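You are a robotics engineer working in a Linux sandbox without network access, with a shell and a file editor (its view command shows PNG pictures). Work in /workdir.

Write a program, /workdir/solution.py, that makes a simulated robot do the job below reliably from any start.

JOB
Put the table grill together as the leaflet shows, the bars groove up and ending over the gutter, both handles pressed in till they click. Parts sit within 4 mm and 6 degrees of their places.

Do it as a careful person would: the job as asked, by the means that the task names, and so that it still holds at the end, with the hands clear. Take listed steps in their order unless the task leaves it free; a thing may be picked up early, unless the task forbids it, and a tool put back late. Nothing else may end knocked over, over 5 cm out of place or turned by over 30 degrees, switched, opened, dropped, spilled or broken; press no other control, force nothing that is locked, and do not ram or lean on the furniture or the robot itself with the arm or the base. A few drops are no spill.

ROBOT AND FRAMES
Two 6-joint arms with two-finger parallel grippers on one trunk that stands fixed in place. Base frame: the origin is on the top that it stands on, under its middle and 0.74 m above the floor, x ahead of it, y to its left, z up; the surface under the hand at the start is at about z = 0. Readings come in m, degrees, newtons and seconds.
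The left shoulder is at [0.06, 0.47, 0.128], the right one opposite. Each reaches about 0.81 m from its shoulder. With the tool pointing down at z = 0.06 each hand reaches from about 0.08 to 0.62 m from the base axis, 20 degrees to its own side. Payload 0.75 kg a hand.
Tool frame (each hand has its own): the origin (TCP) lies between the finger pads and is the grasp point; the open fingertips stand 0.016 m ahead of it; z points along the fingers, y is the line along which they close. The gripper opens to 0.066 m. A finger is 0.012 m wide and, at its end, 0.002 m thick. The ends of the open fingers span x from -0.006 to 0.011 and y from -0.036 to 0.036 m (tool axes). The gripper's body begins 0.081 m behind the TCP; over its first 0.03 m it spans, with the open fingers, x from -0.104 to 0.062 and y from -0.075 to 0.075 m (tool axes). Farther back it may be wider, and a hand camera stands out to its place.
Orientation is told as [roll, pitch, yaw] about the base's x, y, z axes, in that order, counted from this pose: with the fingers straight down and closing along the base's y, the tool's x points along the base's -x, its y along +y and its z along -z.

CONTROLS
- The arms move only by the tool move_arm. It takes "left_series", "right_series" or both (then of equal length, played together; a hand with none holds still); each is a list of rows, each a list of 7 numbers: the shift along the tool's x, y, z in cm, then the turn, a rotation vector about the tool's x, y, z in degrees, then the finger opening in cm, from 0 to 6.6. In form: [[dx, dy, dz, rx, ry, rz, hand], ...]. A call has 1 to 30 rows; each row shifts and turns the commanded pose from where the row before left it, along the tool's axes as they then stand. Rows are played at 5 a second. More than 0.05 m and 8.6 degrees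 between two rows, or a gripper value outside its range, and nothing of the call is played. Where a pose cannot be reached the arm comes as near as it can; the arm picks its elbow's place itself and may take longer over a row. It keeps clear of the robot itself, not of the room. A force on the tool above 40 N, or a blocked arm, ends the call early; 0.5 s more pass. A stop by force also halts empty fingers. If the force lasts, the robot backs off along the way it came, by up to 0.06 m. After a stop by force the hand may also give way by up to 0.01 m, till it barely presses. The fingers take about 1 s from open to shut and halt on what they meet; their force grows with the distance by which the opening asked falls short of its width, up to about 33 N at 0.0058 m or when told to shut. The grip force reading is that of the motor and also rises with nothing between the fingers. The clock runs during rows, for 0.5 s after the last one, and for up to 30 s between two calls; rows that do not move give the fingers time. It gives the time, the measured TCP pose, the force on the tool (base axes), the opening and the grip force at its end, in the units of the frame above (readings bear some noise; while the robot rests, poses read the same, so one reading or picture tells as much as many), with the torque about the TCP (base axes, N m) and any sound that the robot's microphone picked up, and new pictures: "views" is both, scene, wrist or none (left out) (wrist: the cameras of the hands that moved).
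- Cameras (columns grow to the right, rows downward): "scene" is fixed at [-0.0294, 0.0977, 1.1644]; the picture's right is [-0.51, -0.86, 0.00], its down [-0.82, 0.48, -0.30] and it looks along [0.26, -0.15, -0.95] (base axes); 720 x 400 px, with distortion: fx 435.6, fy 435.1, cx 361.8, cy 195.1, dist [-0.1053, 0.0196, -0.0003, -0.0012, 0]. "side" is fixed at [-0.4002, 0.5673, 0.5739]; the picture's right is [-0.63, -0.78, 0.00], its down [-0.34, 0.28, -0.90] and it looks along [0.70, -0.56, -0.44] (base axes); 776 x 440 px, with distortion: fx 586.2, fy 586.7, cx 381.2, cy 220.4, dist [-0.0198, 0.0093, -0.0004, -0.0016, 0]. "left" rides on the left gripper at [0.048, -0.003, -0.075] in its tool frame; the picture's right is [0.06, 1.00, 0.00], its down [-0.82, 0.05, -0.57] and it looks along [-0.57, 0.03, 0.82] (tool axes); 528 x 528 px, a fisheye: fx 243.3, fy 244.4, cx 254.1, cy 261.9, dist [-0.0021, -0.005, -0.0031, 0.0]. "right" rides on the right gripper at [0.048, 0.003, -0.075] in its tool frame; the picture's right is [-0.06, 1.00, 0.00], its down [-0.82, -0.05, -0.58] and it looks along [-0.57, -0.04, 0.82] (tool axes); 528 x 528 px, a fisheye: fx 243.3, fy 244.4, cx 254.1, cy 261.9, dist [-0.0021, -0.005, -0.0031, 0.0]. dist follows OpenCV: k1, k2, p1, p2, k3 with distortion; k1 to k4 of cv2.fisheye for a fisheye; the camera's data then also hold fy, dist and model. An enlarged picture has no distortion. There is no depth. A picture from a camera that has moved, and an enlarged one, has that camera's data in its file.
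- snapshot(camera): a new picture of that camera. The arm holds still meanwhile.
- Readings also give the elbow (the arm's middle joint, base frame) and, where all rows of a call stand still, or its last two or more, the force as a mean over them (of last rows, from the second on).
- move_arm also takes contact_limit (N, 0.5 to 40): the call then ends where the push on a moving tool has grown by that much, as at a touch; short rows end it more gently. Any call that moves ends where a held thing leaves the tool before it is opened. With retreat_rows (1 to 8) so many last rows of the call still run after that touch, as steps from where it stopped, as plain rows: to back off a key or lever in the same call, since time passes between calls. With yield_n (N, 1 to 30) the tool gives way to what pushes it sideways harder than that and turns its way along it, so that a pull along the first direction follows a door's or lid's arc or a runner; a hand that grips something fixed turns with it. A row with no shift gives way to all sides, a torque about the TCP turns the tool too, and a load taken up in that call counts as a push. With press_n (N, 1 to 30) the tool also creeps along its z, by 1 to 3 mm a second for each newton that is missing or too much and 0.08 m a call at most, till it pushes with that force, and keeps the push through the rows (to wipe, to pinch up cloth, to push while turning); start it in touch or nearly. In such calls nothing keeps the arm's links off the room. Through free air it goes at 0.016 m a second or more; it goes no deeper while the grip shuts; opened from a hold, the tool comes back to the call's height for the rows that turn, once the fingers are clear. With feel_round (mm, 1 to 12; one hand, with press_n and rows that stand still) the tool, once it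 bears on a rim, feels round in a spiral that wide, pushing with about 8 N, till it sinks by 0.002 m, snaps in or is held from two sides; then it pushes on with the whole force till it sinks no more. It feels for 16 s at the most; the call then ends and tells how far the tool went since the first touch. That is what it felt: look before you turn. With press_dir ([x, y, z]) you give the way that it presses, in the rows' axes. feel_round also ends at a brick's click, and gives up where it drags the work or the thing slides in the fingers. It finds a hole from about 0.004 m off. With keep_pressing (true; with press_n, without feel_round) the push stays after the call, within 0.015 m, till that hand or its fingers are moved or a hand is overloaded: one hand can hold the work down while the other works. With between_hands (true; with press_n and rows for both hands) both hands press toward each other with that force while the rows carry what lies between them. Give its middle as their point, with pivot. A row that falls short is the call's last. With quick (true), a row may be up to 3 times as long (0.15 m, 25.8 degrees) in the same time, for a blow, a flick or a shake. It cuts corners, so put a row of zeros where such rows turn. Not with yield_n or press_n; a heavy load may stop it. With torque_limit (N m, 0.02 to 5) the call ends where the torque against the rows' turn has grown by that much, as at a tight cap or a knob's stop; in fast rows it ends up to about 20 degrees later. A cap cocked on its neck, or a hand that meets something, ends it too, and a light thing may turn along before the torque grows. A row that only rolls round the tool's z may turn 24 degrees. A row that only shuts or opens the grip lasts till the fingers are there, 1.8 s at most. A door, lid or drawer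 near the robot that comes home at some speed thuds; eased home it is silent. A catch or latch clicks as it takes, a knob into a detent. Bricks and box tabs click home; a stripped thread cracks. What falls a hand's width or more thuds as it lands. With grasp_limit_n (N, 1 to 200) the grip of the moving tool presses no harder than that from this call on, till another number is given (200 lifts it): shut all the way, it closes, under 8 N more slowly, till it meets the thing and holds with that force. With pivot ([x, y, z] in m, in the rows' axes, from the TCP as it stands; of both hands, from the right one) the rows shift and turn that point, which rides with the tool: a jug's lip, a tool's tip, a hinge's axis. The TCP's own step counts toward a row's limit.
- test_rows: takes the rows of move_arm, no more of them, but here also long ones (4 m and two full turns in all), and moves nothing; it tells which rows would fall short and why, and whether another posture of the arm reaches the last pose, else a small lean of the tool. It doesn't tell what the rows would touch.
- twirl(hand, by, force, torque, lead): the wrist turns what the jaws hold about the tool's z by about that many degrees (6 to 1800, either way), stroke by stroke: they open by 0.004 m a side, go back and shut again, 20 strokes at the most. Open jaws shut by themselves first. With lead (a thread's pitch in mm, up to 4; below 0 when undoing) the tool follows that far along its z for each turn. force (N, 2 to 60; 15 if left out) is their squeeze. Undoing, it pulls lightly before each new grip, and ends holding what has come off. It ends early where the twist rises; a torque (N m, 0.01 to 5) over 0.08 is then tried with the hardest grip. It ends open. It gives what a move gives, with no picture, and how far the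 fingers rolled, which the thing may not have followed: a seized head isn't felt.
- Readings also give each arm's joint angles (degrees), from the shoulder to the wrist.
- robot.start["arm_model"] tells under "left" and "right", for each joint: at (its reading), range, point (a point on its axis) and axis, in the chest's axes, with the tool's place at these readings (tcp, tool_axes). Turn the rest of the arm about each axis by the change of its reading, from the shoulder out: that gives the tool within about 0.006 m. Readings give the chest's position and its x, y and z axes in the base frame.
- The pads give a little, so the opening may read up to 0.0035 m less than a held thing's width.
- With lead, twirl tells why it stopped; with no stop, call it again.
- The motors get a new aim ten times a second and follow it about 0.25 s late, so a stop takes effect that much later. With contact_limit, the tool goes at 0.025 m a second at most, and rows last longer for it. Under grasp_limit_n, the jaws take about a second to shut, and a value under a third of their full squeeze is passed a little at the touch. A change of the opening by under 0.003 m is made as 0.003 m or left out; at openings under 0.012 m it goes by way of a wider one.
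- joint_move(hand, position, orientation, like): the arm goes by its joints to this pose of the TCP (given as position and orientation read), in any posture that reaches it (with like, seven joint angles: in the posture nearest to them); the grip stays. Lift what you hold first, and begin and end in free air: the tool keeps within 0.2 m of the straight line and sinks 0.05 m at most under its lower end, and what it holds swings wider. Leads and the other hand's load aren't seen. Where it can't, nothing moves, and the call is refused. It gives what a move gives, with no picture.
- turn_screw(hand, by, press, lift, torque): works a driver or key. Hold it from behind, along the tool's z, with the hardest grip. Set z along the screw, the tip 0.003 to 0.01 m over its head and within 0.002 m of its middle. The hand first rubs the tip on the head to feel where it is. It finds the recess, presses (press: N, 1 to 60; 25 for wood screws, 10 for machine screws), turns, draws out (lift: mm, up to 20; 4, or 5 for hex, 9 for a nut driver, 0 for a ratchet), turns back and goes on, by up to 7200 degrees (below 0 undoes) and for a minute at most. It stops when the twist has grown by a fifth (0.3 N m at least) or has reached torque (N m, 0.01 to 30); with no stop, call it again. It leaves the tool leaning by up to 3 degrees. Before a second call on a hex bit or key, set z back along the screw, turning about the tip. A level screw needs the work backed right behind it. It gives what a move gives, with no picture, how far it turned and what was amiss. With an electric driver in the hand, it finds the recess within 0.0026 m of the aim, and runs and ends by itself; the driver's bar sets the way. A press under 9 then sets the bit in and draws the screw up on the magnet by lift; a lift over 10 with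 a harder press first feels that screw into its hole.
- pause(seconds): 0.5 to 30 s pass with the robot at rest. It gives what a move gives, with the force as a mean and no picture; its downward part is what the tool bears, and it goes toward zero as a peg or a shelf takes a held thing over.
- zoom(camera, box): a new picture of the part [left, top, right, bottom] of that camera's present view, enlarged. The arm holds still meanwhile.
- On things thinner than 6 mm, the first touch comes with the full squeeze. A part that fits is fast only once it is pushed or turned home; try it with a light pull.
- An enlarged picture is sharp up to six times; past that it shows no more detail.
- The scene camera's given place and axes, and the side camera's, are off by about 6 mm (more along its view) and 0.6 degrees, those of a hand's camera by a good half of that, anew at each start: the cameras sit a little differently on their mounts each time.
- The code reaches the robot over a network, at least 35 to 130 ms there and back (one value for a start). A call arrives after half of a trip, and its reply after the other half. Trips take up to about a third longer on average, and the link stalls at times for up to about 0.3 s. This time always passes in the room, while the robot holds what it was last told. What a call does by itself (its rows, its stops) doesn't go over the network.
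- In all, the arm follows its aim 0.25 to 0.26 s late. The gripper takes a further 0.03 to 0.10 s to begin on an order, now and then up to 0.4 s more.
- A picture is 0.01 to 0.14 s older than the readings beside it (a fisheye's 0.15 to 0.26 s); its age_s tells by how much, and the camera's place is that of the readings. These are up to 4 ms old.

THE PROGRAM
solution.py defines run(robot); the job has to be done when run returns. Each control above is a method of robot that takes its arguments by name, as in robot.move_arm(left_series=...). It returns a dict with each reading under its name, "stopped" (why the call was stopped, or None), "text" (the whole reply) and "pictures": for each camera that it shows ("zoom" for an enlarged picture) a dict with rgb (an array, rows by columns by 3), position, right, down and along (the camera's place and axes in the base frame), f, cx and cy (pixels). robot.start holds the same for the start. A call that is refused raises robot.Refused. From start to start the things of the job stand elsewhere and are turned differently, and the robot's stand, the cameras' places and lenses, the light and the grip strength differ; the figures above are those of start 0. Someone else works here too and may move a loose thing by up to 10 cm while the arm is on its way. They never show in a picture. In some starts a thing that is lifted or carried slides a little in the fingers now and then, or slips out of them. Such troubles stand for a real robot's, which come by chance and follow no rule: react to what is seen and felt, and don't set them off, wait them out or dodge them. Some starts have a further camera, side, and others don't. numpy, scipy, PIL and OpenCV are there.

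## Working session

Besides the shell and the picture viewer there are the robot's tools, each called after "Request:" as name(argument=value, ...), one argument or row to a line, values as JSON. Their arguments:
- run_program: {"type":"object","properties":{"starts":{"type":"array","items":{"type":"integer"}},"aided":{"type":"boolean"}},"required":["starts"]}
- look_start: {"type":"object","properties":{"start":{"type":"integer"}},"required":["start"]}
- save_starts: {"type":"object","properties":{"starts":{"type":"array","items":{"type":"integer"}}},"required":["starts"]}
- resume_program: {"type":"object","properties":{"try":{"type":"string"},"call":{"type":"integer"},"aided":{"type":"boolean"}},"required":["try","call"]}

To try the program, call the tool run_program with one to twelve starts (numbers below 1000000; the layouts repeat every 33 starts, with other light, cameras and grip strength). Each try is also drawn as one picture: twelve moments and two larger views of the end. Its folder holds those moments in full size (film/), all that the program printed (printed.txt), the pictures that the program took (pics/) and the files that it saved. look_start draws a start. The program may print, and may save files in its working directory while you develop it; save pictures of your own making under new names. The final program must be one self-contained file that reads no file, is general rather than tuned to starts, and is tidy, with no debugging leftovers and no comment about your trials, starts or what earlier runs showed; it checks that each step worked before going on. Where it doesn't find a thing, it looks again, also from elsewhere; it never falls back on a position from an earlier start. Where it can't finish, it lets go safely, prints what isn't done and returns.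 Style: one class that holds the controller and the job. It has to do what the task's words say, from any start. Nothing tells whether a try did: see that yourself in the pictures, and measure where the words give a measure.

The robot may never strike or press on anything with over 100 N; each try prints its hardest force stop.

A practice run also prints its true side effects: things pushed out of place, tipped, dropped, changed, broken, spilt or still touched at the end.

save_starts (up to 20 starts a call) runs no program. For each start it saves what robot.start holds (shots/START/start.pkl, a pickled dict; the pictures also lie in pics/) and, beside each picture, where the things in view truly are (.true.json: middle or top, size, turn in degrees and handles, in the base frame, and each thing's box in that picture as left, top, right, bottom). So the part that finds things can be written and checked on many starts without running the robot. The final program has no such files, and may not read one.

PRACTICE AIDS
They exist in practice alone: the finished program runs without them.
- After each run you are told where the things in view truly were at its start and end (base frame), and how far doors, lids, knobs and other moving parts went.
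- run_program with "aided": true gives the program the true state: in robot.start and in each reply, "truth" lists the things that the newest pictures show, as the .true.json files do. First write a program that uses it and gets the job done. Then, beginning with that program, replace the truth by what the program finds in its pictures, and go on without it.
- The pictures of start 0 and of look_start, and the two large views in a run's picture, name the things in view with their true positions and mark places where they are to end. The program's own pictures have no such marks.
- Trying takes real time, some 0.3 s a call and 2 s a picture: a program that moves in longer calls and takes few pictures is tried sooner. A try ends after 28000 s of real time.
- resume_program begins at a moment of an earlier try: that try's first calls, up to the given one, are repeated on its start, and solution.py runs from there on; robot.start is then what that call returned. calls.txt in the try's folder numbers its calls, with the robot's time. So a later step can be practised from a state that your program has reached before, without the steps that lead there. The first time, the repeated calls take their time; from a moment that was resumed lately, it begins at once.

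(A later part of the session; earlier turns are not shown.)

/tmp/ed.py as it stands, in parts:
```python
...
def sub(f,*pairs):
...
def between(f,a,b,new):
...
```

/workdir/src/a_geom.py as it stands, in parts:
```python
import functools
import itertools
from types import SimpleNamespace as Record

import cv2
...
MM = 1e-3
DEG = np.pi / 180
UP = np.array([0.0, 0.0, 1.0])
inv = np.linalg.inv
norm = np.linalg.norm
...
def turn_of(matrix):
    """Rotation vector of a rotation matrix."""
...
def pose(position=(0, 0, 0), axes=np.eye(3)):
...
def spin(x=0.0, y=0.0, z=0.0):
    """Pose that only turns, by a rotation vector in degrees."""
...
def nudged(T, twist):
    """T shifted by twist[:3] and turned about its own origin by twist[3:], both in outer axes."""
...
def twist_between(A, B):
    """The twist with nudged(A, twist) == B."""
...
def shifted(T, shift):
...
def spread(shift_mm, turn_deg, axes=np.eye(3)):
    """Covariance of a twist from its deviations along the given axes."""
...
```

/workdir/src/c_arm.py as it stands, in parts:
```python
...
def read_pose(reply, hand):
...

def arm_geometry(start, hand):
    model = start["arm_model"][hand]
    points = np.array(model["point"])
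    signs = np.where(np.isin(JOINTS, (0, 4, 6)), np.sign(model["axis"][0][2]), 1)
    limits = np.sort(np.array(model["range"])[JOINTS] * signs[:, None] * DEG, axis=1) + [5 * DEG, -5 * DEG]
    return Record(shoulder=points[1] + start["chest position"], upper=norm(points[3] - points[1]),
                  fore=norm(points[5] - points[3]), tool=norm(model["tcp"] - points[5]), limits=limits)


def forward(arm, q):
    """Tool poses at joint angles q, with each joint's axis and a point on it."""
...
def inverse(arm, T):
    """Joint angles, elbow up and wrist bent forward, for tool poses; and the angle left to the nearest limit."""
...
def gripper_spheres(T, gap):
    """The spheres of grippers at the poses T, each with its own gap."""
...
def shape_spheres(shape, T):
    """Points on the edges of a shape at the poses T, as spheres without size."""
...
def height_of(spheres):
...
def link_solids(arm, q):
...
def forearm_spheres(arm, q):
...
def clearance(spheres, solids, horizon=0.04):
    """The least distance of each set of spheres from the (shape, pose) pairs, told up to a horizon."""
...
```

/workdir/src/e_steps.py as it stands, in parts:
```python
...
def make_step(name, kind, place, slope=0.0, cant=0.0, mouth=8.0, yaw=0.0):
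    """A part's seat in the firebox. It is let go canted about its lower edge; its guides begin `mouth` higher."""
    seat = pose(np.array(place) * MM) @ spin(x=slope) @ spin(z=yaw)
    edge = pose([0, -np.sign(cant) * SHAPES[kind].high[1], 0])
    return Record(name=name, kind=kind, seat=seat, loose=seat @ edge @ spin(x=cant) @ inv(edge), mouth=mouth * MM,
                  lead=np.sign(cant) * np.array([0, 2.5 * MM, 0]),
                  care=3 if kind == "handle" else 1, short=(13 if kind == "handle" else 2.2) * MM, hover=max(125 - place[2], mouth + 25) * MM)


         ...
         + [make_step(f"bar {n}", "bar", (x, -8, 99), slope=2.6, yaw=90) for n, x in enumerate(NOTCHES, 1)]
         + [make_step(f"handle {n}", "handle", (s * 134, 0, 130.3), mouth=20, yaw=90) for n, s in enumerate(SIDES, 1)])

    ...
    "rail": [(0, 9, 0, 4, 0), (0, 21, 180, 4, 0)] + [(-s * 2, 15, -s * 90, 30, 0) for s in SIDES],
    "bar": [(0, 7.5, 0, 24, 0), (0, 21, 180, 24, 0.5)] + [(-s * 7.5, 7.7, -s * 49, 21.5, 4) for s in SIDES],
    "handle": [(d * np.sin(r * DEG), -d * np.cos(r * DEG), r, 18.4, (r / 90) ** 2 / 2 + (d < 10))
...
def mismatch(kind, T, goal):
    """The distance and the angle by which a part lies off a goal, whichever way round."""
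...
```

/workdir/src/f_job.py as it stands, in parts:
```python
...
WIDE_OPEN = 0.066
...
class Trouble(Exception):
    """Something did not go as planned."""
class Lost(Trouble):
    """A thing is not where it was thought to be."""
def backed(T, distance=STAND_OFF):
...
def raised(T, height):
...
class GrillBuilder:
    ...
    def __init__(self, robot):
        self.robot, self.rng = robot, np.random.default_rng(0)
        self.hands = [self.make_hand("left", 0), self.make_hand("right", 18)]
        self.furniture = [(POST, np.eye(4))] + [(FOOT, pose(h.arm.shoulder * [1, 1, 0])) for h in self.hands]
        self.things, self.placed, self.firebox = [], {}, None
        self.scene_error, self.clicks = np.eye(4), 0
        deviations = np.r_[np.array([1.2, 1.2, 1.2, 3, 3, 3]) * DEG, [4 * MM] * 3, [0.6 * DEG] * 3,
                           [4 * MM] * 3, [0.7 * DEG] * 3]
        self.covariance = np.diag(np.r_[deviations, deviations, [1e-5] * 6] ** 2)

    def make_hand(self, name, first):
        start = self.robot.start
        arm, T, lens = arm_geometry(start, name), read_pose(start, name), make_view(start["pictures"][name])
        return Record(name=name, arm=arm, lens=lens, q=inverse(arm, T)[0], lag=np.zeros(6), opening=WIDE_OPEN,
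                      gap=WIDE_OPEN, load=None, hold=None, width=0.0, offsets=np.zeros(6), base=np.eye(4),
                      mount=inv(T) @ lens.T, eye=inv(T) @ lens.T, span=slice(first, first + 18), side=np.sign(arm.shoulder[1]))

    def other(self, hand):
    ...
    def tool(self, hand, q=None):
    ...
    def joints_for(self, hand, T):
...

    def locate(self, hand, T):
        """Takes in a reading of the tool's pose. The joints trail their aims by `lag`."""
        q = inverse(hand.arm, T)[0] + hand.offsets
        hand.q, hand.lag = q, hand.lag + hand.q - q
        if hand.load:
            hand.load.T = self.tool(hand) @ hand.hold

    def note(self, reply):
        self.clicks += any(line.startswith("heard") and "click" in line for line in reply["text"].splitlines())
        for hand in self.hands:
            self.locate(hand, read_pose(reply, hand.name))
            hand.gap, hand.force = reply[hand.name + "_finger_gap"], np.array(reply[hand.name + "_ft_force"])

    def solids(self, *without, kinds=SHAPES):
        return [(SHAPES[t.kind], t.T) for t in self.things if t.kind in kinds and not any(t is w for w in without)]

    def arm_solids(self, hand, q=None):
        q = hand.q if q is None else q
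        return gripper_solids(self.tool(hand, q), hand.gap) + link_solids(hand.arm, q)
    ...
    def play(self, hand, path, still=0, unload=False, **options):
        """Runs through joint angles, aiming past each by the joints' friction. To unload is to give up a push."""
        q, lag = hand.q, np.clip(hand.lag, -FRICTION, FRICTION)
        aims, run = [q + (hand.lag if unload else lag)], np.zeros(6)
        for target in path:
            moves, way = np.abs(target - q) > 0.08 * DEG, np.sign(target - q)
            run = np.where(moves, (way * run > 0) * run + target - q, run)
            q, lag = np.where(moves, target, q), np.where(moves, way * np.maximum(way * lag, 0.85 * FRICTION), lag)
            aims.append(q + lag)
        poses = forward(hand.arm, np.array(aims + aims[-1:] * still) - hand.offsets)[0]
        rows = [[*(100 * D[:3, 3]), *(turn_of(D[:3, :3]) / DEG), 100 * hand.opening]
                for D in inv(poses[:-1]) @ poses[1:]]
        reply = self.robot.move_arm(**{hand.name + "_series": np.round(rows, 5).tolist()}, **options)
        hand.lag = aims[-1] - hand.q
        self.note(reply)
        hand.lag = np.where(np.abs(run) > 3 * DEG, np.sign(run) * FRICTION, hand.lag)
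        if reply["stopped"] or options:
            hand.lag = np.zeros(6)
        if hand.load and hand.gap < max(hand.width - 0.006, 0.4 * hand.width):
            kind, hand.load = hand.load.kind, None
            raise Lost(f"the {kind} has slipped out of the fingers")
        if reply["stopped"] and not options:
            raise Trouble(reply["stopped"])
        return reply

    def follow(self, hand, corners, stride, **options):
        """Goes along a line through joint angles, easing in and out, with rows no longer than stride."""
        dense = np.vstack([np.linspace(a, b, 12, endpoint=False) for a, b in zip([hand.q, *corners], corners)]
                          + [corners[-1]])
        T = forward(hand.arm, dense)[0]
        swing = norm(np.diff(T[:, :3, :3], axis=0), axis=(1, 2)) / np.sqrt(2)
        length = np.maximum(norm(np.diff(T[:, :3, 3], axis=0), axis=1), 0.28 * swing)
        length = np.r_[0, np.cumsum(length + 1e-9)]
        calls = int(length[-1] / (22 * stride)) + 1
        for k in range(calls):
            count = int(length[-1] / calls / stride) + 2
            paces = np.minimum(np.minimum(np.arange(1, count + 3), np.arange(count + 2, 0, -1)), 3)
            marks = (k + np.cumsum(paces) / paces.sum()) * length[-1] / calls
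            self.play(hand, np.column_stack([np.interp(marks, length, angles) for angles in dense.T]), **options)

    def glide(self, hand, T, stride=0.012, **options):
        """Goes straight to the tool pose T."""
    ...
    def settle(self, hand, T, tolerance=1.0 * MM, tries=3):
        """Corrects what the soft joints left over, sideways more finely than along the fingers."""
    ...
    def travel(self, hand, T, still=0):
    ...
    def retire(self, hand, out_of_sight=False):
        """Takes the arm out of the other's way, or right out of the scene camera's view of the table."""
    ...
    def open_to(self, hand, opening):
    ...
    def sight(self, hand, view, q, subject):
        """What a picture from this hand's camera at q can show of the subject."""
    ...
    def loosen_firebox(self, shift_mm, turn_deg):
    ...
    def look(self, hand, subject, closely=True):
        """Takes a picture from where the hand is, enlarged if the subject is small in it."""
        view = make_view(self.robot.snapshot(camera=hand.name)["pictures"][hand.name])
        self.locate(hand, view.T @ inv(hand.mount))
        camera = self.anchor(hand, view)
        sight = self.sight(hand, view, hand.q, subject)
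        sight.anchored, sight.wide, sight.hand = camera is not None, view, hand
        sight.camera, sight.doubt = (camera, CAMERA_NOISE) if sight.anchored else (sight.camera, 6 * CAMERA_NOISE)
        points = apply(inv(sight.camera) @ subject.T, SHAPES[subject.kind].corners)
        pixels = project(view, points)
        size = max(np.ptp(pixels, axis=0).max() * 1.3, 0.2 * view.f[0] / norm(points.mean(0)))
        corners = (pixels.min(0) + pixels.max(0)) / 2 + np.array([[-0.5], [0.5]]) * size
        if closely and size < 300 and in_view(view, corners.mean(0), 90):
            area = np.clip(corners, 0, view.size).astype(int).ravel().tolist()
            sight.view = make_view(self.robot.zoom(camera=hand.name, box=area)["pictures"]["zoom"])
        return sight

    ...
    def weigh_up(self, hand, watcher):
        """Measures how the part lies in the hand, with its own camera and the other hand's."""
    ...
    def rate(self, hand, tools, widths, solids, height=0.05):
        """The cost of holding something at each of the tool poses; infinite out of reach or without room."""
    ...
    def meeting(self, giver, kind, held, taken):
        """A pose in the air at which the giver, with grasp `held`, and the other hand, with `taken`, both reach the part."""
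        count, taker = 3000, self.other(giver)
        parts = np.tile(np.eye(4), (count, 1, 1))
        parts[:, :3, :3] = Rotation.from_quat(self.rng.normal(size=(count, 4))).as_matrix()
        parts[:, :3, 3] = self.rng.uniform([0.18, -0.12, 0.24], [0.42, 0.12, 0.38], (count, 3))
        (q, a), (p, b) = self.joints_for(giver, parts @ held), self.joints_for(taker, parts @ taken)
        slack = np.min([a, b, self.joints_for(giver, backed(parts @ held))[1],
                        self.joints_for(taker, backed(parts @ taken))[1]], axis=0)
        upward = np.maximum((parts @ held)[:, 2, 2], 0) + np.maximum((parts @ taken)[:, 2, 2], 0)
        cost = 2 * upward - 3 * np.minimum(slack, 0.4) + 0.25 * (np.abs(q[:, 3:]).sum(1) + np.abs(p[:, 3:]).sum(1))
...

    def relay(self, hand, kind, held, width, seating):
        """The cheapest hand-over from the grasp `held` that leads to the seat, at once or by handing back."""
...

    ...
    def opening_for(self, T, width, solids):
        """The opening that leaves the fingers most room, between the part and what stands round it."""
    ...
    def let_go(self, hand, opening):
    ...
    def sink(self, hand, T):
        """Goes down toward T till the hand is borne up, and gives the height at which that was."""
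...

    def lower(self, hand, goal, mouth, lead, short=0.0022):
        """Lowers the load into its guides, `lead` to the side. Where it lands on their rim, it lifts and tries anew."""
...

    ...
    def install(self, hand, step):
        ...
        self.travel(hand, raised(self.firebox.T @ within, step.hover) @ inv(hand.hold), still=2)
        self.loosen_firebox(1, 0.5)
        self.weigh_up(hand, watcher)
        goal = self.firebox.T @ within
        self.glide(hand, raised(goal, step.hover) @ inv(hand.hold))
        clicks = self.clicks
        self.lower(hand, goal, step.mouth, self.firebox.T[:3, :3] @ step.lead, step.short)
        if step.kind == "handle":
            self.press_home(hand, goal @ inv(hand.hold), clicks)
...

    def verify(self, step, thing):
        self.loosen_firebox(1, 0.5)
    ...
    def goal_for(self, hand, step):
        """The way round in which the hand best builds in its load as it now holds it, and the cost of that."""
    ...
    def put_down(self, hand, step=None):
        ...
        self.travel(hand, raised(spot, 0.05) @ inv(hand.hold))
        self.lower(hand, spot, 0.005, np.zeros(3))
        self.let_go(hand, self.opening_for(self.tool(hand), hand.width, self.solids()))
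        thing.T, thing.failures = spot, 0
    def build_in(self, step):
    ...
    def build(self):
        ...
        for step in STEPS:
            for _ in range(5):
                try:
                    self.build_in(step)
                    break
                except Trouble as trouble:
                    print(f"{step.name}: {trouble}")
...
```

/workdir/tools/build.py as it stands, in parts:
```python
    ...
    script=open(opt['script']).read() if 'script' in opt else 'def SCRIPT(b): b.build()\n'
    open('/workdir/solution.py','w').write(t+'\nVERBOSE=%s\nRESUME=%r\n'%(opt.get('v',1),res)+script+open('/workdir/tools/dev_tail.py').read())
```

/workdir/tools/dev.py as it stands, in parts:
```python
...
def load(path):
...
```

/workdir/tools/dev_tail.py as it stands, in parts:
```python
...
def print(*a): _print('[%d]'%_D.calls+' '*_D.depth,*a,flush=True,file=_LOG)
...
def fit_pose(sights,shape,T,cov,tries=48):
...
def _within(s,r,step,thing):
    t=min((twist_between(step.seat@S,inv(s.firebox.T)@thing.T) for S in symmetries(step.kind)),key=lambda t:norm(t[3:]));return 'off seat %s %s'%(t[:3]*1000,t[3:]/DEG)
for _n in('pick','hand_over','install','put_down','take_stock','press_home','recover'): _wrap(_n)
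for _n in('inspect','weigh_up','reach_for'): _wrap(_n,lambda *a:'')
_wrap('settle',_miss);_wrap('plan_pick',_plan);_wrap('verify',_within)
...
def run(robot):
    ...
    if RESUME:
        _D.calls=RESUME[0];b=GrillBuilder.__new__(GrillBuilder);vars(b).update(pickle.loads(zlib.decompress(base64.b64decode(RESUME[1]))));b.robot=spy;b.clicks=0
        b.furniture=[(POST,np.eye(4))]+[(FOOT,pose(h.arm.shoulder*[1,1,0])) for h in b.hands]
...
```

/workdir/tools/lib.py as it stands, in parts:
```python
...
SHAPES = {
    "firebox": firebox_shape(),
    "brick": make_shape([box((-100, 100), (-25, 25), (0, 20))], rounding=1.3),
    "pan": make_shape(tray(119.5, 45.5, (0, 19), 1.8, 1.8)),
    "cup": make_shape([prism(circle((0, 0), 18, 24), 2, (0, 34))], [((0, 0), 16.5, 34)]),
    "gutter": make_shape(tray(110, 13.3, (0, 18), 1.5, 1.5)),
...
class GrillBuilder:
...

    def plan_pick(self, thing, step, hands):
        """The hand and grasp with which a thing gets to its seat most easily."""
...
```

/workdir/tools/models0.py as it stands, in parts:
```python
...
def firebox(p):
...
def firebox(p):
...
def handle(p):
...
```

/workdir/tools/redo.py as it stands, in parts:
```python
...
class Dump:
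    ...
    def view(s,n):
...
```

```bash
cd /workdir && cat > /tmp/e1.py <<'E'
import sys;sys.path.insert(0,'tools')
from ed import *
F='src/f_job.py'
sub(F,'''        self.locate(hand, view.T @ inv(hand.mount))
''','',
'''mount=inv(T) @ lens.T, eye=inv(T) @ lens.T, span''','''eye=inv(T) @ lens.T, span''',
'''        sight.anchored, sight.wide, sight.hand = camera is not None, view, hand
''','''        sight.anchored, sight.wide = camera is not None, view
''',
'''self.scene_error, self.clicks = np.eye(4), 0''','''self.scene_error, self.clicked = np.eye(4), False''',
'''        poses = forward(hand.arm, np.array(aims + aims[-1:] * still) - hand.offsets)[0]
        rows = [[*(100 * D[:3, 3]), *(turn_of(D[:3, :3]) / DEG), 100 * hand.opening]
                for D in inv(poses[:-1]) @ poses[1:]]
        reply = self.robot.move_arm(**{hand.name + "_series": np.round(rows, 5).tolist()}, **options)
''','''        rows = rows_through(forward(hand.arm, np.array(aims + aims[-1:] * still) - hand.offsets)[0], hand.opening)
        reply = self.robot.move_arm(**{hand.name + "_series": rows}, **options)
''',
'(22 * stride)','(20 * stride)')
between(F,'    def locate(self','    def solids(','''    def note(self, reply):
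        """Takes in the readings. The joints trail their aims by `lag`."""
        self.clicked |= bool(re.search(r"heard.*(snap|click)", reply["text"]))
        for hand in self.hands:
            q = inverse(hand.arm, read_pose(reply, hand.name))[0] + hand.offsets
            hand.q, hand.lag = q, hand.lag + hand.q - q
            hand.gap, hand.force = reply[hand.name + "_finger_gap"], np.array(reply[hand.name + "_ft_force"])
            if hand.load:
                hand.load.T = self.tool(hand) @ hand.hold

''')
sub('src/a_geom.py','import itertools\n','import itertools\nimport re\n')
sub('src/c_arm.py','def arm_geometry(','''def rows_through(poses, opening):
    """The rows that lead through tool poses; a step too long for one row is split."""
    rows = []
    for A, B in zip(poses, poses[1:]):
        twist = twist_between(A, B)
        count = int(max(norm(twist[:3]) / 0.049, norm(twist[3:]) / (8.4 * DEG))) + 1
        for k in range(count):
            axes = nudged(A, twist * k / count)[:3, :3]
            rows.append([*(twist[:3] @ axes * 100 / count), *(twist[3:] @ axes / DEG / count), 100 * opening])
    return np.round(rows, 5).tolist()


def arm_geometry(''')
between(F,'        count, taker = 3000, self.other(giver)','    def relay(','''        count, taker = 4000, self.other(giver)
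        parts = np.tile(np.eye(4), (count, 1, 1))
        parts[:, :3, :3] = Rotation.from_quat(self.rng.normal(size=(count, 4))).as_matrix()
        parts[:, :3, 3] = self.rng.uniform([0.18, -0.2, 0.12], [0.5, 0.2, 0.34], (count, 3))
        tools = parts[:, None] @ np.array([held, backed(held), taken, backed(taken)])
        (q, a), (p, b) = self.joints_for(giver, tools[:, :2]), self.joints_for(taker, tools[:, 2:])
        q, p, slack = q[:, 0], p[:, 0], np.minimum(a, b).min(1)
        cost = (2 * np.maximum(tools[:, ::2, 2, 2], 0).sum(1) - 3 * np.minimum(slack, 0.3) + 5 * parts[:, 2, 3]
                + 0.2 * (np.abs(q[:, 3:]).sum(1) + np.abs(p[:, 3:]).sum(1))
                + 0.7 * (norm((parts - self.firebox.T)[:, :2, 3], axis=1) < 0.17))
        solids = self.solids(giver.load) + self.furniture
        for k in [k for k in np.argsort(cost) if slack[k] > 5 * DEG][:30]:
            spheres, part = gripper_spheres(tools[k], WIDE_OPEN), shape_spheres(SHAPES[kind], parts[k])
            arms = forearm_spheres(giver.arm, q[k]), forearm_spheres(taker.arm, p[k])
            every = np.vstack([*spheres, part, *arms])
            if (height_of(every) > 0.06 and clearance(every, solids) > 0.035
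                    and clearance(np.vstack([*spheres[2:], arms[1], part]), link_solids(giver.arm, q[k])) > 0.02
                    and clearance(np.vstack([*spheres[:2], arms[0], part]), link_solids(taker.arm, p[k])) > 0.02):
                return parts[k]
        return None

''')
between(F,'    def lower(self','    def verify(','''    def lower(self, hand, goal, mouth, lead):
        """Lowers the load into its guides, `lead` to the side; where it lands on their rim, it lifts and tries anew.

        Tells whether it went down.
        """
        T, height = shifted(goal @ inv(hand.hold), lead), mouth
        for attempt in range(5):
            aim = shifted(T, [*self.rng.normal(0, attempt * 0.15 * MM, 2), 0])
            self.glide(hand, raised(aim, height + 0.009), unload=attempt > 0)
            for above in (0.006, 0.004, 0.0025):
                now = (self.tool(hand) - T)[2, 3]
                self.settle(hand, raised(aim, min(height + above, max(now - 0.001, height + 0.001))), 0.5 * MM, 1)
            height = self.sink(hand, aim)
            if height < (0.006 if hand.load.kind == "handle" else 0.0022):
                break
        else:
            self.glide(hand, raised(T, mouth + 0.02), 0.008, still=2, unload=True)
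            return False
        if lead.any():
            self.glide(hand, shifted(T, -1.8 * lead - 0.001 * UP), 0.002, unload=True)
        self.play(hand, [hand.q], unload=True)
        return True

    def seen_at_seat(self, step, thing):
        """The fit of a part about its seat, from where the hands are."""
        self.loosen_firebox(1, 0.5)
        sights = [self.look(hand, thing) for hand in self.hands]
        return fit_pose(sights, SHAPES[thing.kind], self.firebox.T @ step.seat, spread(3, 3))

    def stands_in_holes(self, step, handle):
        fit = self.seen_at_seat(step, handle)
        distance, angle = mismatch("handle", fit.T, self.firebox.T @ step.seat)
        return fit.support > 0.5 and distance < 7 * MM and angle < 6 * DEG

    def install(self, hand, step):
        thing, watcher = hand.load, self.other(hand)
        self.retire(watcher)
        within = inv(self.firebox.T) @ self.goal_for(hand, step)[0]
        self.travel(hand, raised(self.firebox.T @ within, step.hover) @ inv(hand.hold), still=2)
        self.clicked = False
        for _ in range(4):
            self.loosen_firebox(1, 0.5)
            self.weigh_up(hand, watcher)
            goal = self.firebox.T @ within
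            self.glide(hand, raised(goal, step.hover) @ inv(hand.hold))
            if self.lower(hand, goal, step.mouth, self.firebox.T[:3, :3] @ step.lead):
                if step.kind != "handle" or self.clicked or self.stands_in_holes(step, thing):
                    break
                self.glide(hand, raised(self.tool(hand), step.hover), 0.008, still=2)
        else:
            raise Trouble(f"the {thing.kind} does not go down")
        self.let_go(hand, self.opening_for(self.tool(hand), hand.width, self.solids()))
        thing.T = self.firebox.T @ step.seat
        self.verify(step, thing)

    def press_home(self, handle):
        """Presses a handle down with the shut fingertips laid across its middle, harder and harder till it clicks."""
        leans = np.array(list(itertools.product(range(-20, 21, 10), range(-40, 41, 10), (90, -90))))
        tools = np.array([handle.T @ spin(x=a) @ pose(9.2 * MM * UP) @ spin(y=b) @ spin(x=180) @ spin(z=c)
                          @ pose(-16 * MM * UP) for a, b, c in leans])
        costs = [self.rate(hand, tools, np.zeros(len(tools)), self.solids(handle)) + norm(leans / [12, 25, 90], axis=1) ** 2
                 + 0.3 * np.abs(self.joints_for(hand, tools)[0] - hand.q).max(1) for hand in self.hands]
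        which, k = np.unravel_index(np.argmin(costs), (2, len(tools)))
        if not np.isfinite(costs[which][k]):
            raise Trouble("no hand gets at the handle")
        hand, T = self.hands[which], tools[k]
        self.retire(self.other(hand))
        hand.opening = 0.0
        self.travel(hand, raised(T, 0.04))
        self.glide(hand, raised(T, 0.008))
        self.settle(hand, raised(T, 0.006))
        self.sink(hand, T)
        for force in (10, 16, 22, 27, 30, 30):
            if not self.clicked and (T - self.tool(hand))[2, 3] < 0.008:
                self.play(hand, [], still=8, press_n=force, press_dir=(-self.tool(hand)[2, :3]).tolist())
        for _ in range(5):
            if not self.clicked and (T - self.tool(hand))[2, 3] < 0.008 and hand.force[2] > 15:
                self.play(hand, [self.joints_for(hand, raised(self.tool(hand), -0.002))[0]], still=2, contact_limit=40)
        self.play(hand, [], still=5, press_n=1, press_dir=(-self.tool(hand)[2, :3]).tolist())
        self.glide(hand, raised(T, 0.05))
        self.open_to(hand, WIDE_OPEN)
        if not self.clicked:
            raise Trouble("the handle does not click")

''')
sub(F,'''        self.loosen_firebox(1, 0.5)
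        sights = [self.look(hand, thing) for hand in self.hands]
        fit = fit_pose(sights, SHAPES[thing.kind], self.firebox.T @ step.seat, spread(3, 3))
        thing.T = fit.T
        distance, angle = mismatch(thing.kind, thing.T, self.firebox.T @ step.seat)
        if fit.support < 0.4 or distance > 3 * MM or angle > 4 * DEG:
''','''        fit = self.seen_at_seat(step, thing)
        if fit.support < 0.4:
            raise Lost(f"the {thing.kind} is not at its seat")
        thing.T = fit.T
        distance, angle = mismatch(thing.kind, thing.T, self.firebox.T @ step.seat)
        if distance > 3.2 * MM or angle > 4.5 * DEG:
''',
'''        self.lower(hand, spot, 0.005, np.zeros(3))
''','''        if not self.lower(hand, spot, 0.005, np.zeros(3)):
            raise Trouble(f"the {thing.kind} does not go down")
''',
'''            for _ in range(5):
                try:
                    self.build_in(step)
                    break
''','''            for _ in range(8):
                try:
                    if step.name not in self.placed:
                        self.build_in(step)
                    if step.kind == "handle" and not self.clicked:
                        self.press_home(self.placed[step.name])
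                    break
''')
sub('src/e_steps.py',''' short=(13 if kind == "handle" else 2.2) * MM,''','','(s * 134, 0, 130.3), mouth=20','(s * 134, 0, 130.8), mouth=20.5',
'''    "bar": [(0, 7.5, 0, 24, 0), (0, 21, 180, 24, 0.5)] +''','''    "bar": [(0, 3.5, 0, 24, 0), (0, 7.5, 0, 24, 2.5), (0, 21, 180, 24, 0.5)]
           +''')
sub('tools/dev_tail.py','b.clicks=0','b.clicked=False',"for _n in('inspect','weigh_up','reach_for')","for _n in('inspect','weigh_up','reach_for','stands_in_holes')")
E
python3 /tmp/e1.py; cat tools/build.py; python3 tools/build.py dev v=2; cat tools/mock.py
```

```text
"""build.py [final | dev [v=N] [resume=runs/X/state_N.pkl] [script=file]]"""
import glob,sys,re,base64,zlib,pickle
files=sorted(glob.glob('/workdir/src/[a-z]_*.py'))
t='\n\n'.join(open(f).read().rstrip('\n')+'\n' for f in files)
open('/workdir/tools/lib.py','w').write(t)
opt=dict(a.split('=') for a in sys.argv[1:] if '=' in a)
if 'final' in sys.argv: open('/workdir/solution.py','w').write(t)
if 'dev' in sys.argv:
    res=None
    if 'resume' in opt:
        d=pickle.load(open(opt['resume'],'rb'))
        for h in d['hands']: h.lens.image=None
        res=(int(re.findall(r'\d+',opt['resume'])[-1]),base64.b64encode(zlib.compress(pickle.dumps(d))).decode())
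    script=open(opt['script']).read() if 'script' in opt else 'def SCRIPT(b): b.build()\n'
    open('/workdir/solution.py','w').write(t+'\nVERBOSE=%s\nRESUME=%r\n'%(opt.get('v',1),res)+script+open('/workdir/tools/dev_tail.py').read())
"""Kinematic mock: real planner, perfect perception."""
import sys,time,traceback;sys.path.insert(0,'/workdir/tools')
import lib
from layouts import *
np.set_printoptions(precision=3,suppress=True,linewidth=200)
def fake_fit(sights,shape,T,cov,tries=0):
    return Record(T=T,information=np.eye(6)*1e7,support=.8,each=np.full(len(sights),.8),count=100)
real_fit=lib.fit_pose
class Mock(GrillBuilder):
    def take_stock(s): s.things=s.given
    def play(s,hand,path,still=0,pressing=False,**kw):
        s.calls+=1;s.rows+=len(path)+still
        assert len(path)+still<=30,len(path)
        if len(path):
            T=forward(hand.arm,np.vstack([hand.q,path]))[0]
            for A,B in zip(T,T[1:]):
                t=twist_between(A,B);assert norm(t[:3])<.045 and norm(t[3:])<7.9*DEG,t
            hand.q=np.array(path[-1])
        hand.gap=hand.opening or s.w
        if hand.load: hand.load.T=s.tool(hand)@hand.hold
        return dict(text='click')
    def close_on(s,hand,thing,width): s.w=width;hand_w=super().close_on(hand,thing,width)
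    def look(s,hand,subject,closely=True):
        s.pics+=1;x=s.sight(hand,hand.lens,hand.q,subject);x.anchored,x.wide,x.hand=True,hand.lens,hand;return x
    def hand_over(s,g,r): s.ev.append('%s>%.0f'%(g.name[0],r.cost));return super().hand_over(g,r)
    def put_down(s,h,step=None): s.ev.append('down');return super().put_down(h,step)
def one(n):
    start,tr=layout(n);t0=time.time()
    b=Mock(Record(start=start));b.calls=b.rows=b.pics=0
    import os
    f=[f for f in ('/workdir/runs/005_start%d/log.pkl'%n,'/workdir/runs/006_start%d/log.pkl'%n) if os.path.exists(f)]
    th=things_of(tr)
    for t in th:
        if t.kind=='handle': t.T=shifted(t.T,-UP*min(apply(t.T,SHAPES['handle'].corners)[:,2].min(),0))
    th.append(Record(kind='leaflet',T=pose([.65,0,0])))
    for t in th: t.eye,t.failures=None,0
    b.given=th;lib.fit_pose=fake_fit;out=[]
    b.take_stock();b.calibrate()
    for st in b.ordered() if hasattr(b,'ordered') else STEPS:
        b.ev=[];t1=time.time()
        try: b.build_in(st)
        except Trouble as e:
            b.ev.append('FAIL %s @%s'%(e,[f.name for f in traceback.extract_tb(sys.exc_info()[2])][2:]))
            for h in b.hands:
                if h.load: b.things=[t for t in b.things if t is not h.load];h.load=None
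                h.q=b.joints_for(h,pose([.33,.5*h.side,.3],DOWN_AXES))[0]
        if b.ev or time.time()-t1>15: out.append('%s %s %.0fs'%(st.name,' '.join(b.ev),time.time()-t1))
    return '%d: %.0fs calls %d rows %d pics %d | '%(n,time.time()-t0,b.calls,b.rows,b.pics)+'; '.join(out)
if __name__=='__main__':
    from multiprocessing import Pool
    with Pool(2) as p:
        for o in p.imap(one,[int(a) for a in sys.argv[1:]]): print(o,flush=True)
```

Request:
run_program(
  starts=[1,2],
  aided=true,
)

```text
start 1: the program ran to its end; ended at 1307 s after 718 calls; force stops 0; side effects: gr handle is still touched; picture: runs/029_start1/film.png
truly, at the start (base frame, m): grill firebox middle [0.311, 0.049, 0.051], turned 178.0 degrees; fire brick middle [0.188, -0.161, 0.01], turned -10.0 degrees; fire brick middle [0.416, -0.264, 0.01], turned -91.0 degrees; ember pan middle [0.256, -0.384, 0.01], turned 78.0 degrees; grease cup middle [0.592, -0.317, 0.017], turned -88.0 degrees; grease gutter middle [0.516, -0.212, 0.009], turned -89.0 degrees; notched rail middle [0.442, 0.314, 0.015], turned -90.0 degrees; notched rail middle [0.51, 0.3, 0.02], turned -90.0 degrees; grooved grill bar middle [0.315, 0.395, 0.019], turned -90.0 degrees; grooved grill bar middle [0.315, 0.357, 0.019], turned -90.0 degrees; grooved grill bar middle [0.315, 0.319, 0.019], turned -90.0 degrees; grooved grill bar middle [0.615, 0.361, 0.009], turned 16.0 degrees; grooved grill bar middle [0.315, 0.243, 0.019], turned -90.0 degrees; grooved grill bar middle [0.315, 0.205, 0.019], turned -90.0 degrees; wooden grill handle middle [0.525, 0.043, 0.04], turned -90.0 degrees; wooden grill handle middle [0.536, 0.103, 0.007], turned -154.0 degrees
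truly, at the end (base frame, m): grill firebox middle [0.311, 0.047, 0.051], turned 178.0 degrees; fire brick middle [0.309, -0.01, 0.042], turned 178.0 degrees; fire brick middle [0.311, 0.062, 0.042], turned -2.0 degrees; ember pan middle [0.31, 0.024, 0.062], turned 178.0 degrees; grease cup middle [0.218, 0.131, 0.039], turned -89.0 degrees; grease gutter middle [0.315, 0.124, 0.075], turned -2.0 degrees; notched rail middle [0.313, 0.079, 0.093], turned -2.0 degrees; notched rail middle [0.309, -0.031, 0.098], turned -2.0 degrees; grooved grill bar middle [0.348, 0.097, 0.119], turned -82.0 degrees; grooved grill bar middle [0.361, 0.112, 0.12], turned 86.0 degrees; grooved grill bar middle [0.369, 0.031, 0.108], turned -2.0 degrees; grooved grill bar middle [0.407, 0.029, 0.108], turned -2.0 degrees; grooved grill bar middle [0.309, 0.052, 0.101], turned -108.0 degrees; grooved grill bar middle [0.285, 0.06, 0.098], turned 76.0 degrees; wooden grill handle middle [0.434, 0.03, 0.218], turned 15.0 degrees; wooden grill handle middle [0.536, 0.103, 0.007], turned -154.0 degrees

start 2: the program ran to its end; ended at 522 s after 252 calls; force stops 0; side effects: gr cup is still touched; picture: runs/029_start2/film.png
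truly, at the start (base frame, m): grill firebox middle [0.267, 0.077, 0.051], turned -178.0 degrees; fire brick middle [0.383, -0.112, 0.01], turned 2.0 degrees; fire brick middle [0.307, -0.185, 0.01], turned 2.0 degrees; ember pan middle [0.179, -0.295, 0.01], turned -178.0 degrees; grease cup middle [0.48, 0.019, 0.017], turned -44.0 degrees; grease gutter middle [0.48, -0.297, 0.009], turned -176.0 degrees; notched rail middle [0.426, 0.392, 0.002], turned -90.0 degrees; notched rail middle [0.51, 0.4, 0.02], turned -90.0 degrees; grooved grill bar middle [0.259, 0.59, 0.009], turned -163.0 degrees; grooved grill bar middle [0.315, 0.457, 0.019], turned -90.0 degrees; grooved grill bar middle [0.315, 0.419, 0.019], turned -90.0 degrees; grooved grill bar middle [0.571, 0.363, 0.009], turned 15.0 degrees; grooved grill bar middle [0.315, 0.343, 0.019], turned -90.0 degrees; grooved grill bar middle [0.315, 0.305, 0.019], turned -90.0 degrees; wooden grill handle middle [0.525, 0.231, 0.007], turned 91.0 degrees; wooden grill handle middle [0.555, 0.021, 0.007], turned 177.0 degrees
truly, at the end (base frame, m): grill firebox middle [0.267, 0.078, 0.051], turned -179.0 degrees; fire brick middle [0.266, 0.09, 0.042], turned -179.0 degrees; fire brick middle [0.267, 0.021, 0.042], turned 1.0 degrees; ember pan middle [0.269, 0.056, 0.062], turned 1.0 degrees; grease cup middle [0.479, 0.019, 0.058], turned -44.0 degrees; grease gutter middle [0.48, -0.297, 0.009], turned -176.0 degrees; notched rail middle [0.426, 0.392, 0.002], turned -90.0 degrees; notched rail middle [0.51, 0.4, 0.02], turned -90.0 degrees; grooved grill bar middle [0.259, 0.59, 0.009], turned -163.0 degrees; grooved grill bar middle [0.315, 0.457, 0.019], turned -90.0 degrees; grooved grill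 bar middle [0.315, 0.419, 0.019], turned -90.0 degrees; grooved grill bar middle [0.571, 0.363, 0.009], turned 15.0 degrees; grooved grill bar middle [0.315, 0.343, 0.019], turned -90.0 degrees; grooved grill bar middle [0.315, 0.305, 0.019], turned -90.0 degrees; wooden grill handle middle [0.525, 0.231, 0.007], turned 91.0 degrees; wooden grill handle middle [0.555, 0.021, 0.007], turned 177.0 degrees
```

```bash
cd /workdir; cat > tools/sumrun.py <<'E'
"""Compact digest of dev logs: python3 tools/sumrun.py 029 [full]"""
import sys,glob,re
for f in sorted(sum((glob.glob('/workdir/runs/%s*/dev.txt'%a) for a in sys.argv[1:] if a[0].isdigit()),[])):
    print('==',f.split('/')[-2]);cur=[];
    for l in open(f):
        m=re.match(r'\[(\d+)\]\s*(.*)',l)
        if not m: cur.append(l.strip()[:110]) if ('Error' in l or 'Refused' in l) else 0;continue
        n,s=m.groups()
        if s.startswith('plan_pick'): cur.append(s.split(' cost')[0].split()[-1][0].upper()+'%.0f'%float(s.split('cost ')[1].split()[0]))
        elif s.startswith('hand_over'): cur.append('HO')
        elif s.startswith('put_down'): cur.append('PD')
        elif s.startswith('take_stock'): cur.append('STOCK')
        elif s.startswith('press_home'): cur.append('PRESS')
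        elif s.startswith('sink'): cur.append('s%.0f'%float(s.split()[-1]))
        elif s.startswith('TROUBLE'): cur.append('\n     !![%s] %s'%(n,re.sub(r"['\[\],]|_play2|play|follow",'',s[8:])[:130]))
        elif s.startswith('TEXT'): cur.append('<%s>'%re.sub(r"; the commanded pose.*?one|['\[\]]|stopped in row \d+|\(the readings.*?\)",'',s[5:])[:70])
        elif s.startswith('verify'): cur.append(re.sub(r'\s+',' ',s.split('off seat')[1]))
        elif s.startswith(('build_in','calibrate','END')):
            print(' %s[%s] %s %s'%(s.split(' saved')[0].replace('build_in ','') if s[0]=='b' else s[:9],n,' '.join(cur),re.findall(r't=\d+|sim.*',s)[-1]));cur=[]
    if cur: print('  ..',' '.join(cur))
E
python3 tools/sumrun.py 029 03
```

```text
== 029_start1
 calibrate[53] STOCK t=122
 brick 1[84] R3 s0  [ 0.3 1. -0.4] [ 0.9 0.2 -0. ] t=176
 brick 2[118] R3 s-0  [ 0.4 -0.4 -0.4] [-0.3 -0.1 0. ] t=237
 ember pan[180] 
     !![127] the pan has gone  inspect STOCK R3 s-0  [-0.8 0.5 -0.2] [0.4 0.1 0.3] t=357
 grease cup[246] R18 PD L19 L18 L18 L18 L4 s-1 L3 s-0  [-0.5 0.9 -0.4] [ 1.2 0.4 -0. ] t=483
 gutter[300] R11 HO s7 s0  [-1.3 -0.7 -0.2] [-1. -0.3 0.2] t=577
 upper rail[335] L0 s-0  [-0.5 0.4 0.8] [-2. -0.2 -0.1] t=644
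 lower rail[372] L1 s1  [ 0.2 -0.1 0.2] [-1.3 0.1 -0.2] t=708
 bar 1[406] L0 s0  [0.1 0.8 0.8] [ 0.1 -1.3 0.6] t=765
 bar 2[442] L4 s-0  [-0.7 -0.6 -0.3] [0.2 0.1 0.5] t=828
 bar 3[477] L4 s1  [-0. -0.4 0.4] [-0. -1. 0.4] t=889
 bar 4[510] L2 s0  [-0.1 -0.5 0.1] [-0.1 0.1 0.4] t=948
 bar 5[544] L4 s1  [0.1 0.1 0.4] [ 0.2 -1.9 0.3] t=1012
 bar 6[578] L6 s-0  [-1.4 0.4 -0.5] [0. 0.1 0.3] t=1079
 END sim 1[718] L0 s-1 
     !![625] the handle is not to be seen in the hand  weigh_up 
     !![639] the handle is not to be seen in the hand  weigh_up 
     !![652] the handle is not to be seen in the hand  weigh_up 
     !![665] the handle is not to be seen in the hand  weigh_up 
     !![678] the handle is not to be seen in the hand  weigh_up 
     !![691] the handle is not to be seen in the hand  weigh_up 
     !![704] the handle is not to be seen in the hand  weigh_up 
     !![717] the handle is not to be seen in the hand  weigh_up sim 1307 real 1695
== 029_start2
 calibrate[49] STOCK t=116
 brick 1[82] R4 s-1  [ 0. 0.5 -0.7] [0.5 0. 0.1] t=174
 brick 2[167] R6 HO HO HO s-0  [ 1.1 -0.3 -0.2] [ 1.9 -0.2 0. ] t=346
 ember pan[235] R2 < (right hand): the held thing left the tool> 
     !![182] the pan has slipped out of the fingers  install travel    STOCK R1 s-0  [-1.4 -0.2 0.6] [0.5 0. 0.2] t=492
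 END sim 5[252] L19 PD R18 
     !![252] no place to put the cup down  put_down PD R18 
     !![252] no place to put the cup down  put_down PD 
     !![252] no place to put the cup down  put_down PD R18 R18 
     !![252] no place to put the cup down  put_down PD 
     !![252] no place to put the cup down  put_down PD R18 
     !![252] no place to put the cup down  put_down PD Rinf 
     !![252] no place to put the cup down  put_down PD 
     !![252] no place to put the cup down  put_down sim 522 real 584
```

```bash
cd /workdir && awk -F'[][]' '$2>=578 && $2<=640' runs/029_start1/dev.txt | sed 's/others.*//' | cut -c1-190;  awk -F'[][]' '$2>=118 && $2<=128' runs/029_start1/dev.txt | cut -c1-250
```

```text
[578]    fit seen_at_seat/bar n=2 sup 0.80/0.79/0.79 firm 0.78 cnt 224 d [ 1.4 -0.4 -0.5] [-0.  -0.1  0.3] truth-fit [ 7.2 -0.8  0.5]  
[578]  verify bar 6 bar off seat [-1.4  0.4 -0.5] [0.  0.1 0.3]
[578] build_in bar 6 saved t=1079 real 1293
[578] pick handle 1
[582]    fit anchor/firebox n=1 sup 0.43/0.43 firm 0.43 cnt 116 d [ 1.3  0.2 -0.4] [ 0.  -0.1  0. ] truth-fit [ 7.  -2.   0.9]
[585]    fit anchor/firebox n=1 sup 0.33/0.34 firm 0.29 cnt 100 d [-0.6  0.6 -0.4] [ 0.1  0.  -0.2] truth-fit [ 8.7 -2.4  0.9]
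[586]    fit refit/handle n=2 sup 0.83/0.81/0.82 firm 0.77 cnt 121 d [-0.  -0.   0.1] [-0. -0.  0.] truth-fit [ 6.6 -3.9  1.1]  
[586]  plan_pick handle handle 1 left cost 0.4 at [0.  1.  1.7] z [-0.  -0.5 -0.9]
[590]    fit reach_for/handle n=1 sup 0.75/0.74 firm 0.69 cnt 58 d [-1.1 -0.6  0.1] [-0.1 -0.4  0. ] truth-fit [ 7.5 -3.2  1. ]  
[595]  close_on left handle gap 15.7
[596] install left handle 1
[602]    fit weigh_up/handle n=2 sup 0.69/0.67/0.70 firm 0.63 cnt 129 d [-0.6  0.1  4.1] [9.6 1.6 4.9] truth-fit [ 7.1 -3.7  0.2]  
[608]     want [-0.  -0.  13.9] at [ 1.6  1.  14.2] [ 0.3 -0.   0.1] F [-0.   1.6  3.3]
[609]     want [-0.  -0.   7.2] at [0.8 0.9 9.7] [ 0.3  0.1 -0.1] F [ 0.8 -0.5  6.8]
[610]     want [-0.  -0.   2.7] at [ 1.   0.9 -0.6] [-0.1 -0.1 -0.1] F [ 0.6 -0.2  4.3]
[610]  sink left -0.6
[614]    fit seen_at_seat/handle n=2 sup 0.38/0.39/0.39 firm 0.34 cnt 111 d [-1.8  2.  -0.6] [0.8 0.3 0.3] truth-fit [-0.2  6.  24.3]  
[625]    fit weigh_up/handle n=2 sup 0.41/0.40/0.43 firm 0.36 cnt 127 d [-3.   3.6  2.4] [-7.   5.4 -5. ] truth-fit [ 4.4  7.3 23.2]  
[625]  TROUBLE the handle is not to be seen in the hand  ['weigh_up']
[625] handle 1: the handle is not to be seen in the hand
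[625] recover 
[626] install left handle 1
[639]    fit weigh_up/handle n=4 sup 0.39/0.36/0.38/0.39/0.44 firm 0.31 cnt 265 d [ 0.5  6.6 -0.5] [-0.9  0.8  6.5] truth-fit [-1.2  2.3 25.3]  
[639]  TROUBLE the handle is not to be seen in the hand  ['weigh_up']
[639] handle 1: the handle is not to be seen in the hand
[639] recover 
[640] install left handle 1
[118]    fit seen_at_seat/brick n=2 sup 0.95/0.90/0.92 firm 0.91 cnt 71 d [-0.4  0.4 -0.4] [0.3 0.1 0. ] truth-fit [ 5.7 -1.   0.4]  others 
[118]  verify brick 2 brick off seat [ 0.4 -0.4 -0.4] [-0.3 -0.1  0. ]
[118] build_in brick 2 saved t=237 real 248
[118] pick ember pan
[127]    fit <genexpr>/pan n=3 sup 0.43/0.46/0.41/0.42 firm 0.10 cnt 555 d [13.8 -7.6  0. ] [ 0.8  0.4 -0.1] truth-fit [ -9.7 -59.9   1.2]  others [0.47, 0.41, 0.43, 0.38]
[127]  TROUBLE the pan has gone  ['inspect']
[127] ember pan: the pan has gone
[127] recover 
[127] take_stock 
```

View /workdir/runs/029_start1/film.png

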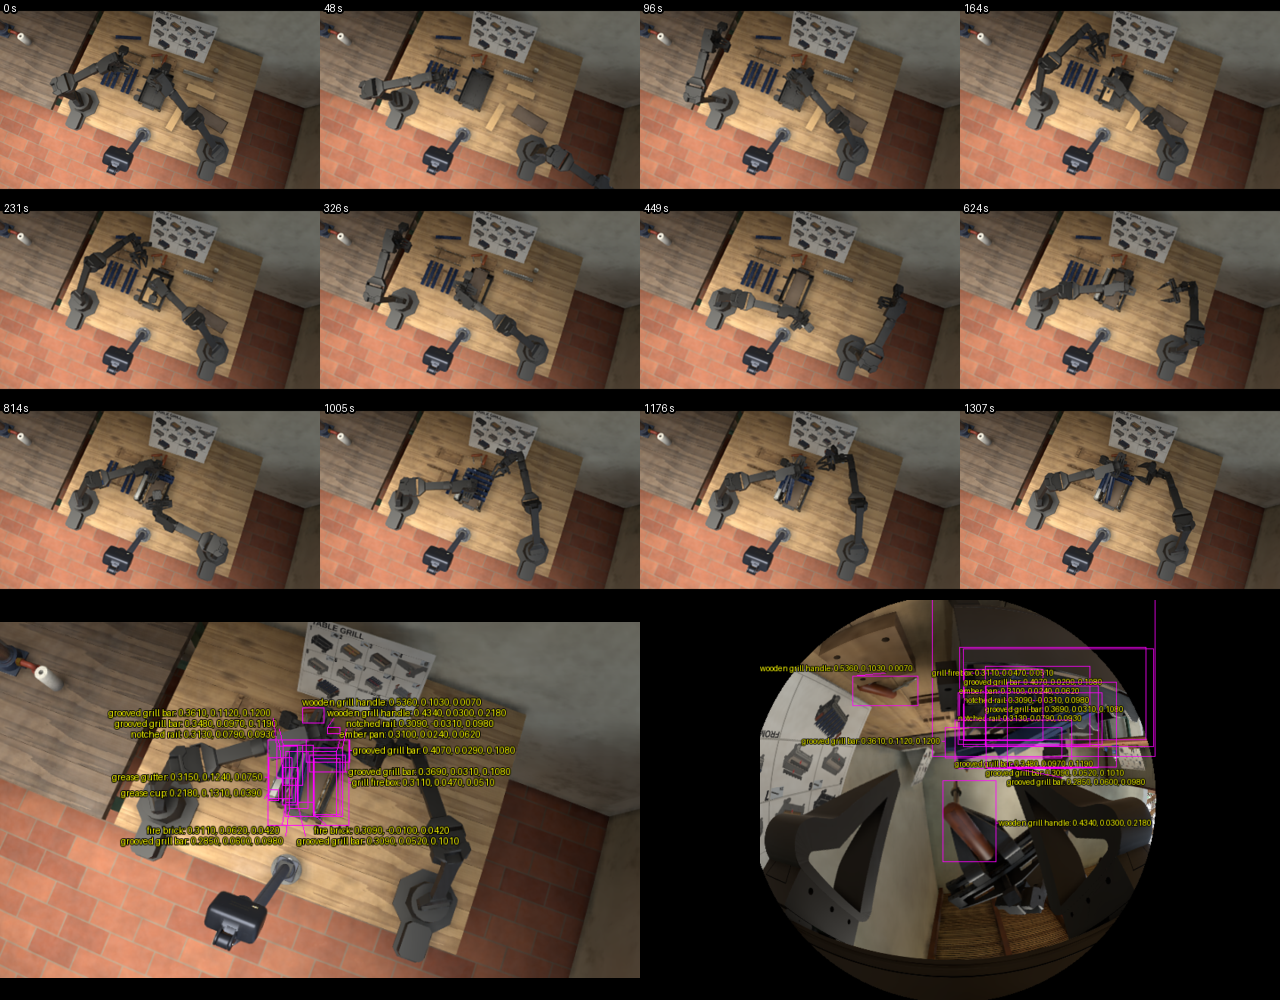

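```bash
cd /workdir && cat > /tmp/chk.py <<'E'
import sys;sys.path.insert(0,'tools')
from redo import *
run='029_start1'
D=Dump(run);M=pickle.load(open(f'runs/{run}/moves.pkl','rb'))
calls=[int(l.split()[0]) for l in open(f'runs/{run}/calls.txt') if 'move_arm' in l]
for c,(kw,r,l) in zip(calls,M):
    if 572<c<586:
        n='left' if 'left_series' in kw else 'right'
        print(c,r['time'],n,len(kw[n+'_series']),np.array(r[n+'_position'])*1000,r[n+'_orientation'],r[n+'_joint angles'],r[n+'_ft_force'])
for d in D.fits:
    if d['who']=='anchor' and 570<d['call']<590: print(d['call'],d['hand'][0],'%.2f'%d['support'],[(round(t['centre'][0]*1000),round(t['centre'][1]*1000),t['yaw']) for t in d['truth'] if 'bar' in t['name']])
E
OMP_NUM_THREADS=1 python3 /tmp/chk.py
```

```text
573 1074.7 left 1 [187.7   6.3 118.6] [51.0, -16.7, -111.6] [90.5, 12.8, 0.0, 111.3, -69.4, 44.8, 34.8] [-0.3, -0.1, 3.6]
574 1076.1 left 3 [187.4   6.2 118.3] [50.9, -16.8, -111.7] [90.5, 12.8, 0.0, 111.4, -69.4, 44.7, 34.7] [0.1, 0.9, 2.1]
575 1079.0 left 11 [149.9  27.8 153.4] [51.2, -17.1, -111.7] [96.7, 6.1, 0.0, 113.1, -64.4, 51.4, 32.0] [0.3, -1.7, -0.3]
579 1085.2 right 20 [ 330.6 -503.8  297. ] [1.8, -1.0, 0.7] [-8.5, -15.5, 0.0, 93.3, 1.9, 101.6, -8.9] [2.5, -0.5, 1.1]
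580 1087.0 left 2 [149.2  28.6 153.4] [51.1, -17.1, -111.9] [96.8, 5.9, 0.0, 113.4, -64.4, 51.2, 32.0] [0.6, -2.0, -1.2]
581 1091.8 left 20 [497.2  74.3 129.1] [-12.4, -21.7, -24.2] [40.0, 32.4, 0.0, 65.1, 7.4, 58.7, 10.9] [-2.7, 2.8, -0.9]
584 1094.8 left 7 [495.3  58.1 136.1] [-5.9, -31.9, -28.4] [44.3, 29.1, 0.0, 71.7, -3.4, 47.0, 15.8] [3.1, -2.8, -0.4]
576 left 0.82 [(292, 34, 178.0), (330, 33, -2.0), (367, 31, -2.0), (405, 29, -2.0), (254, 35, 178.0), (216, 36, -2.0)]
577 right 0.72 [(292, 34, 178.0), (330, 33, -2.0), (367, 31, -2.0), (405, 29, -2.0), (254, 35, 178.0), (216, 36, -2.0)]
582 left 0.43 [(349, 90, -99.0), (361, 109, 74.0), (369, 31, -2.0), (407, 29, -2.0), (357, 64, -107.0), (356, 67, 74.0)]
585 left 0.33 [(349, 90, -99.0), (361, 109, 74.0), (369, 31, -2.0), (407, 29, -2.0), (357, 64, -107.0), (356, 67, 74.0)]
589 left 0.70 [(349, 90, -99.0), (361, 109, 74.0), (369, 31, -2.0), (407, 29, -2.0), (357, 64, -107.0), (356, 67, 74.0)]
```

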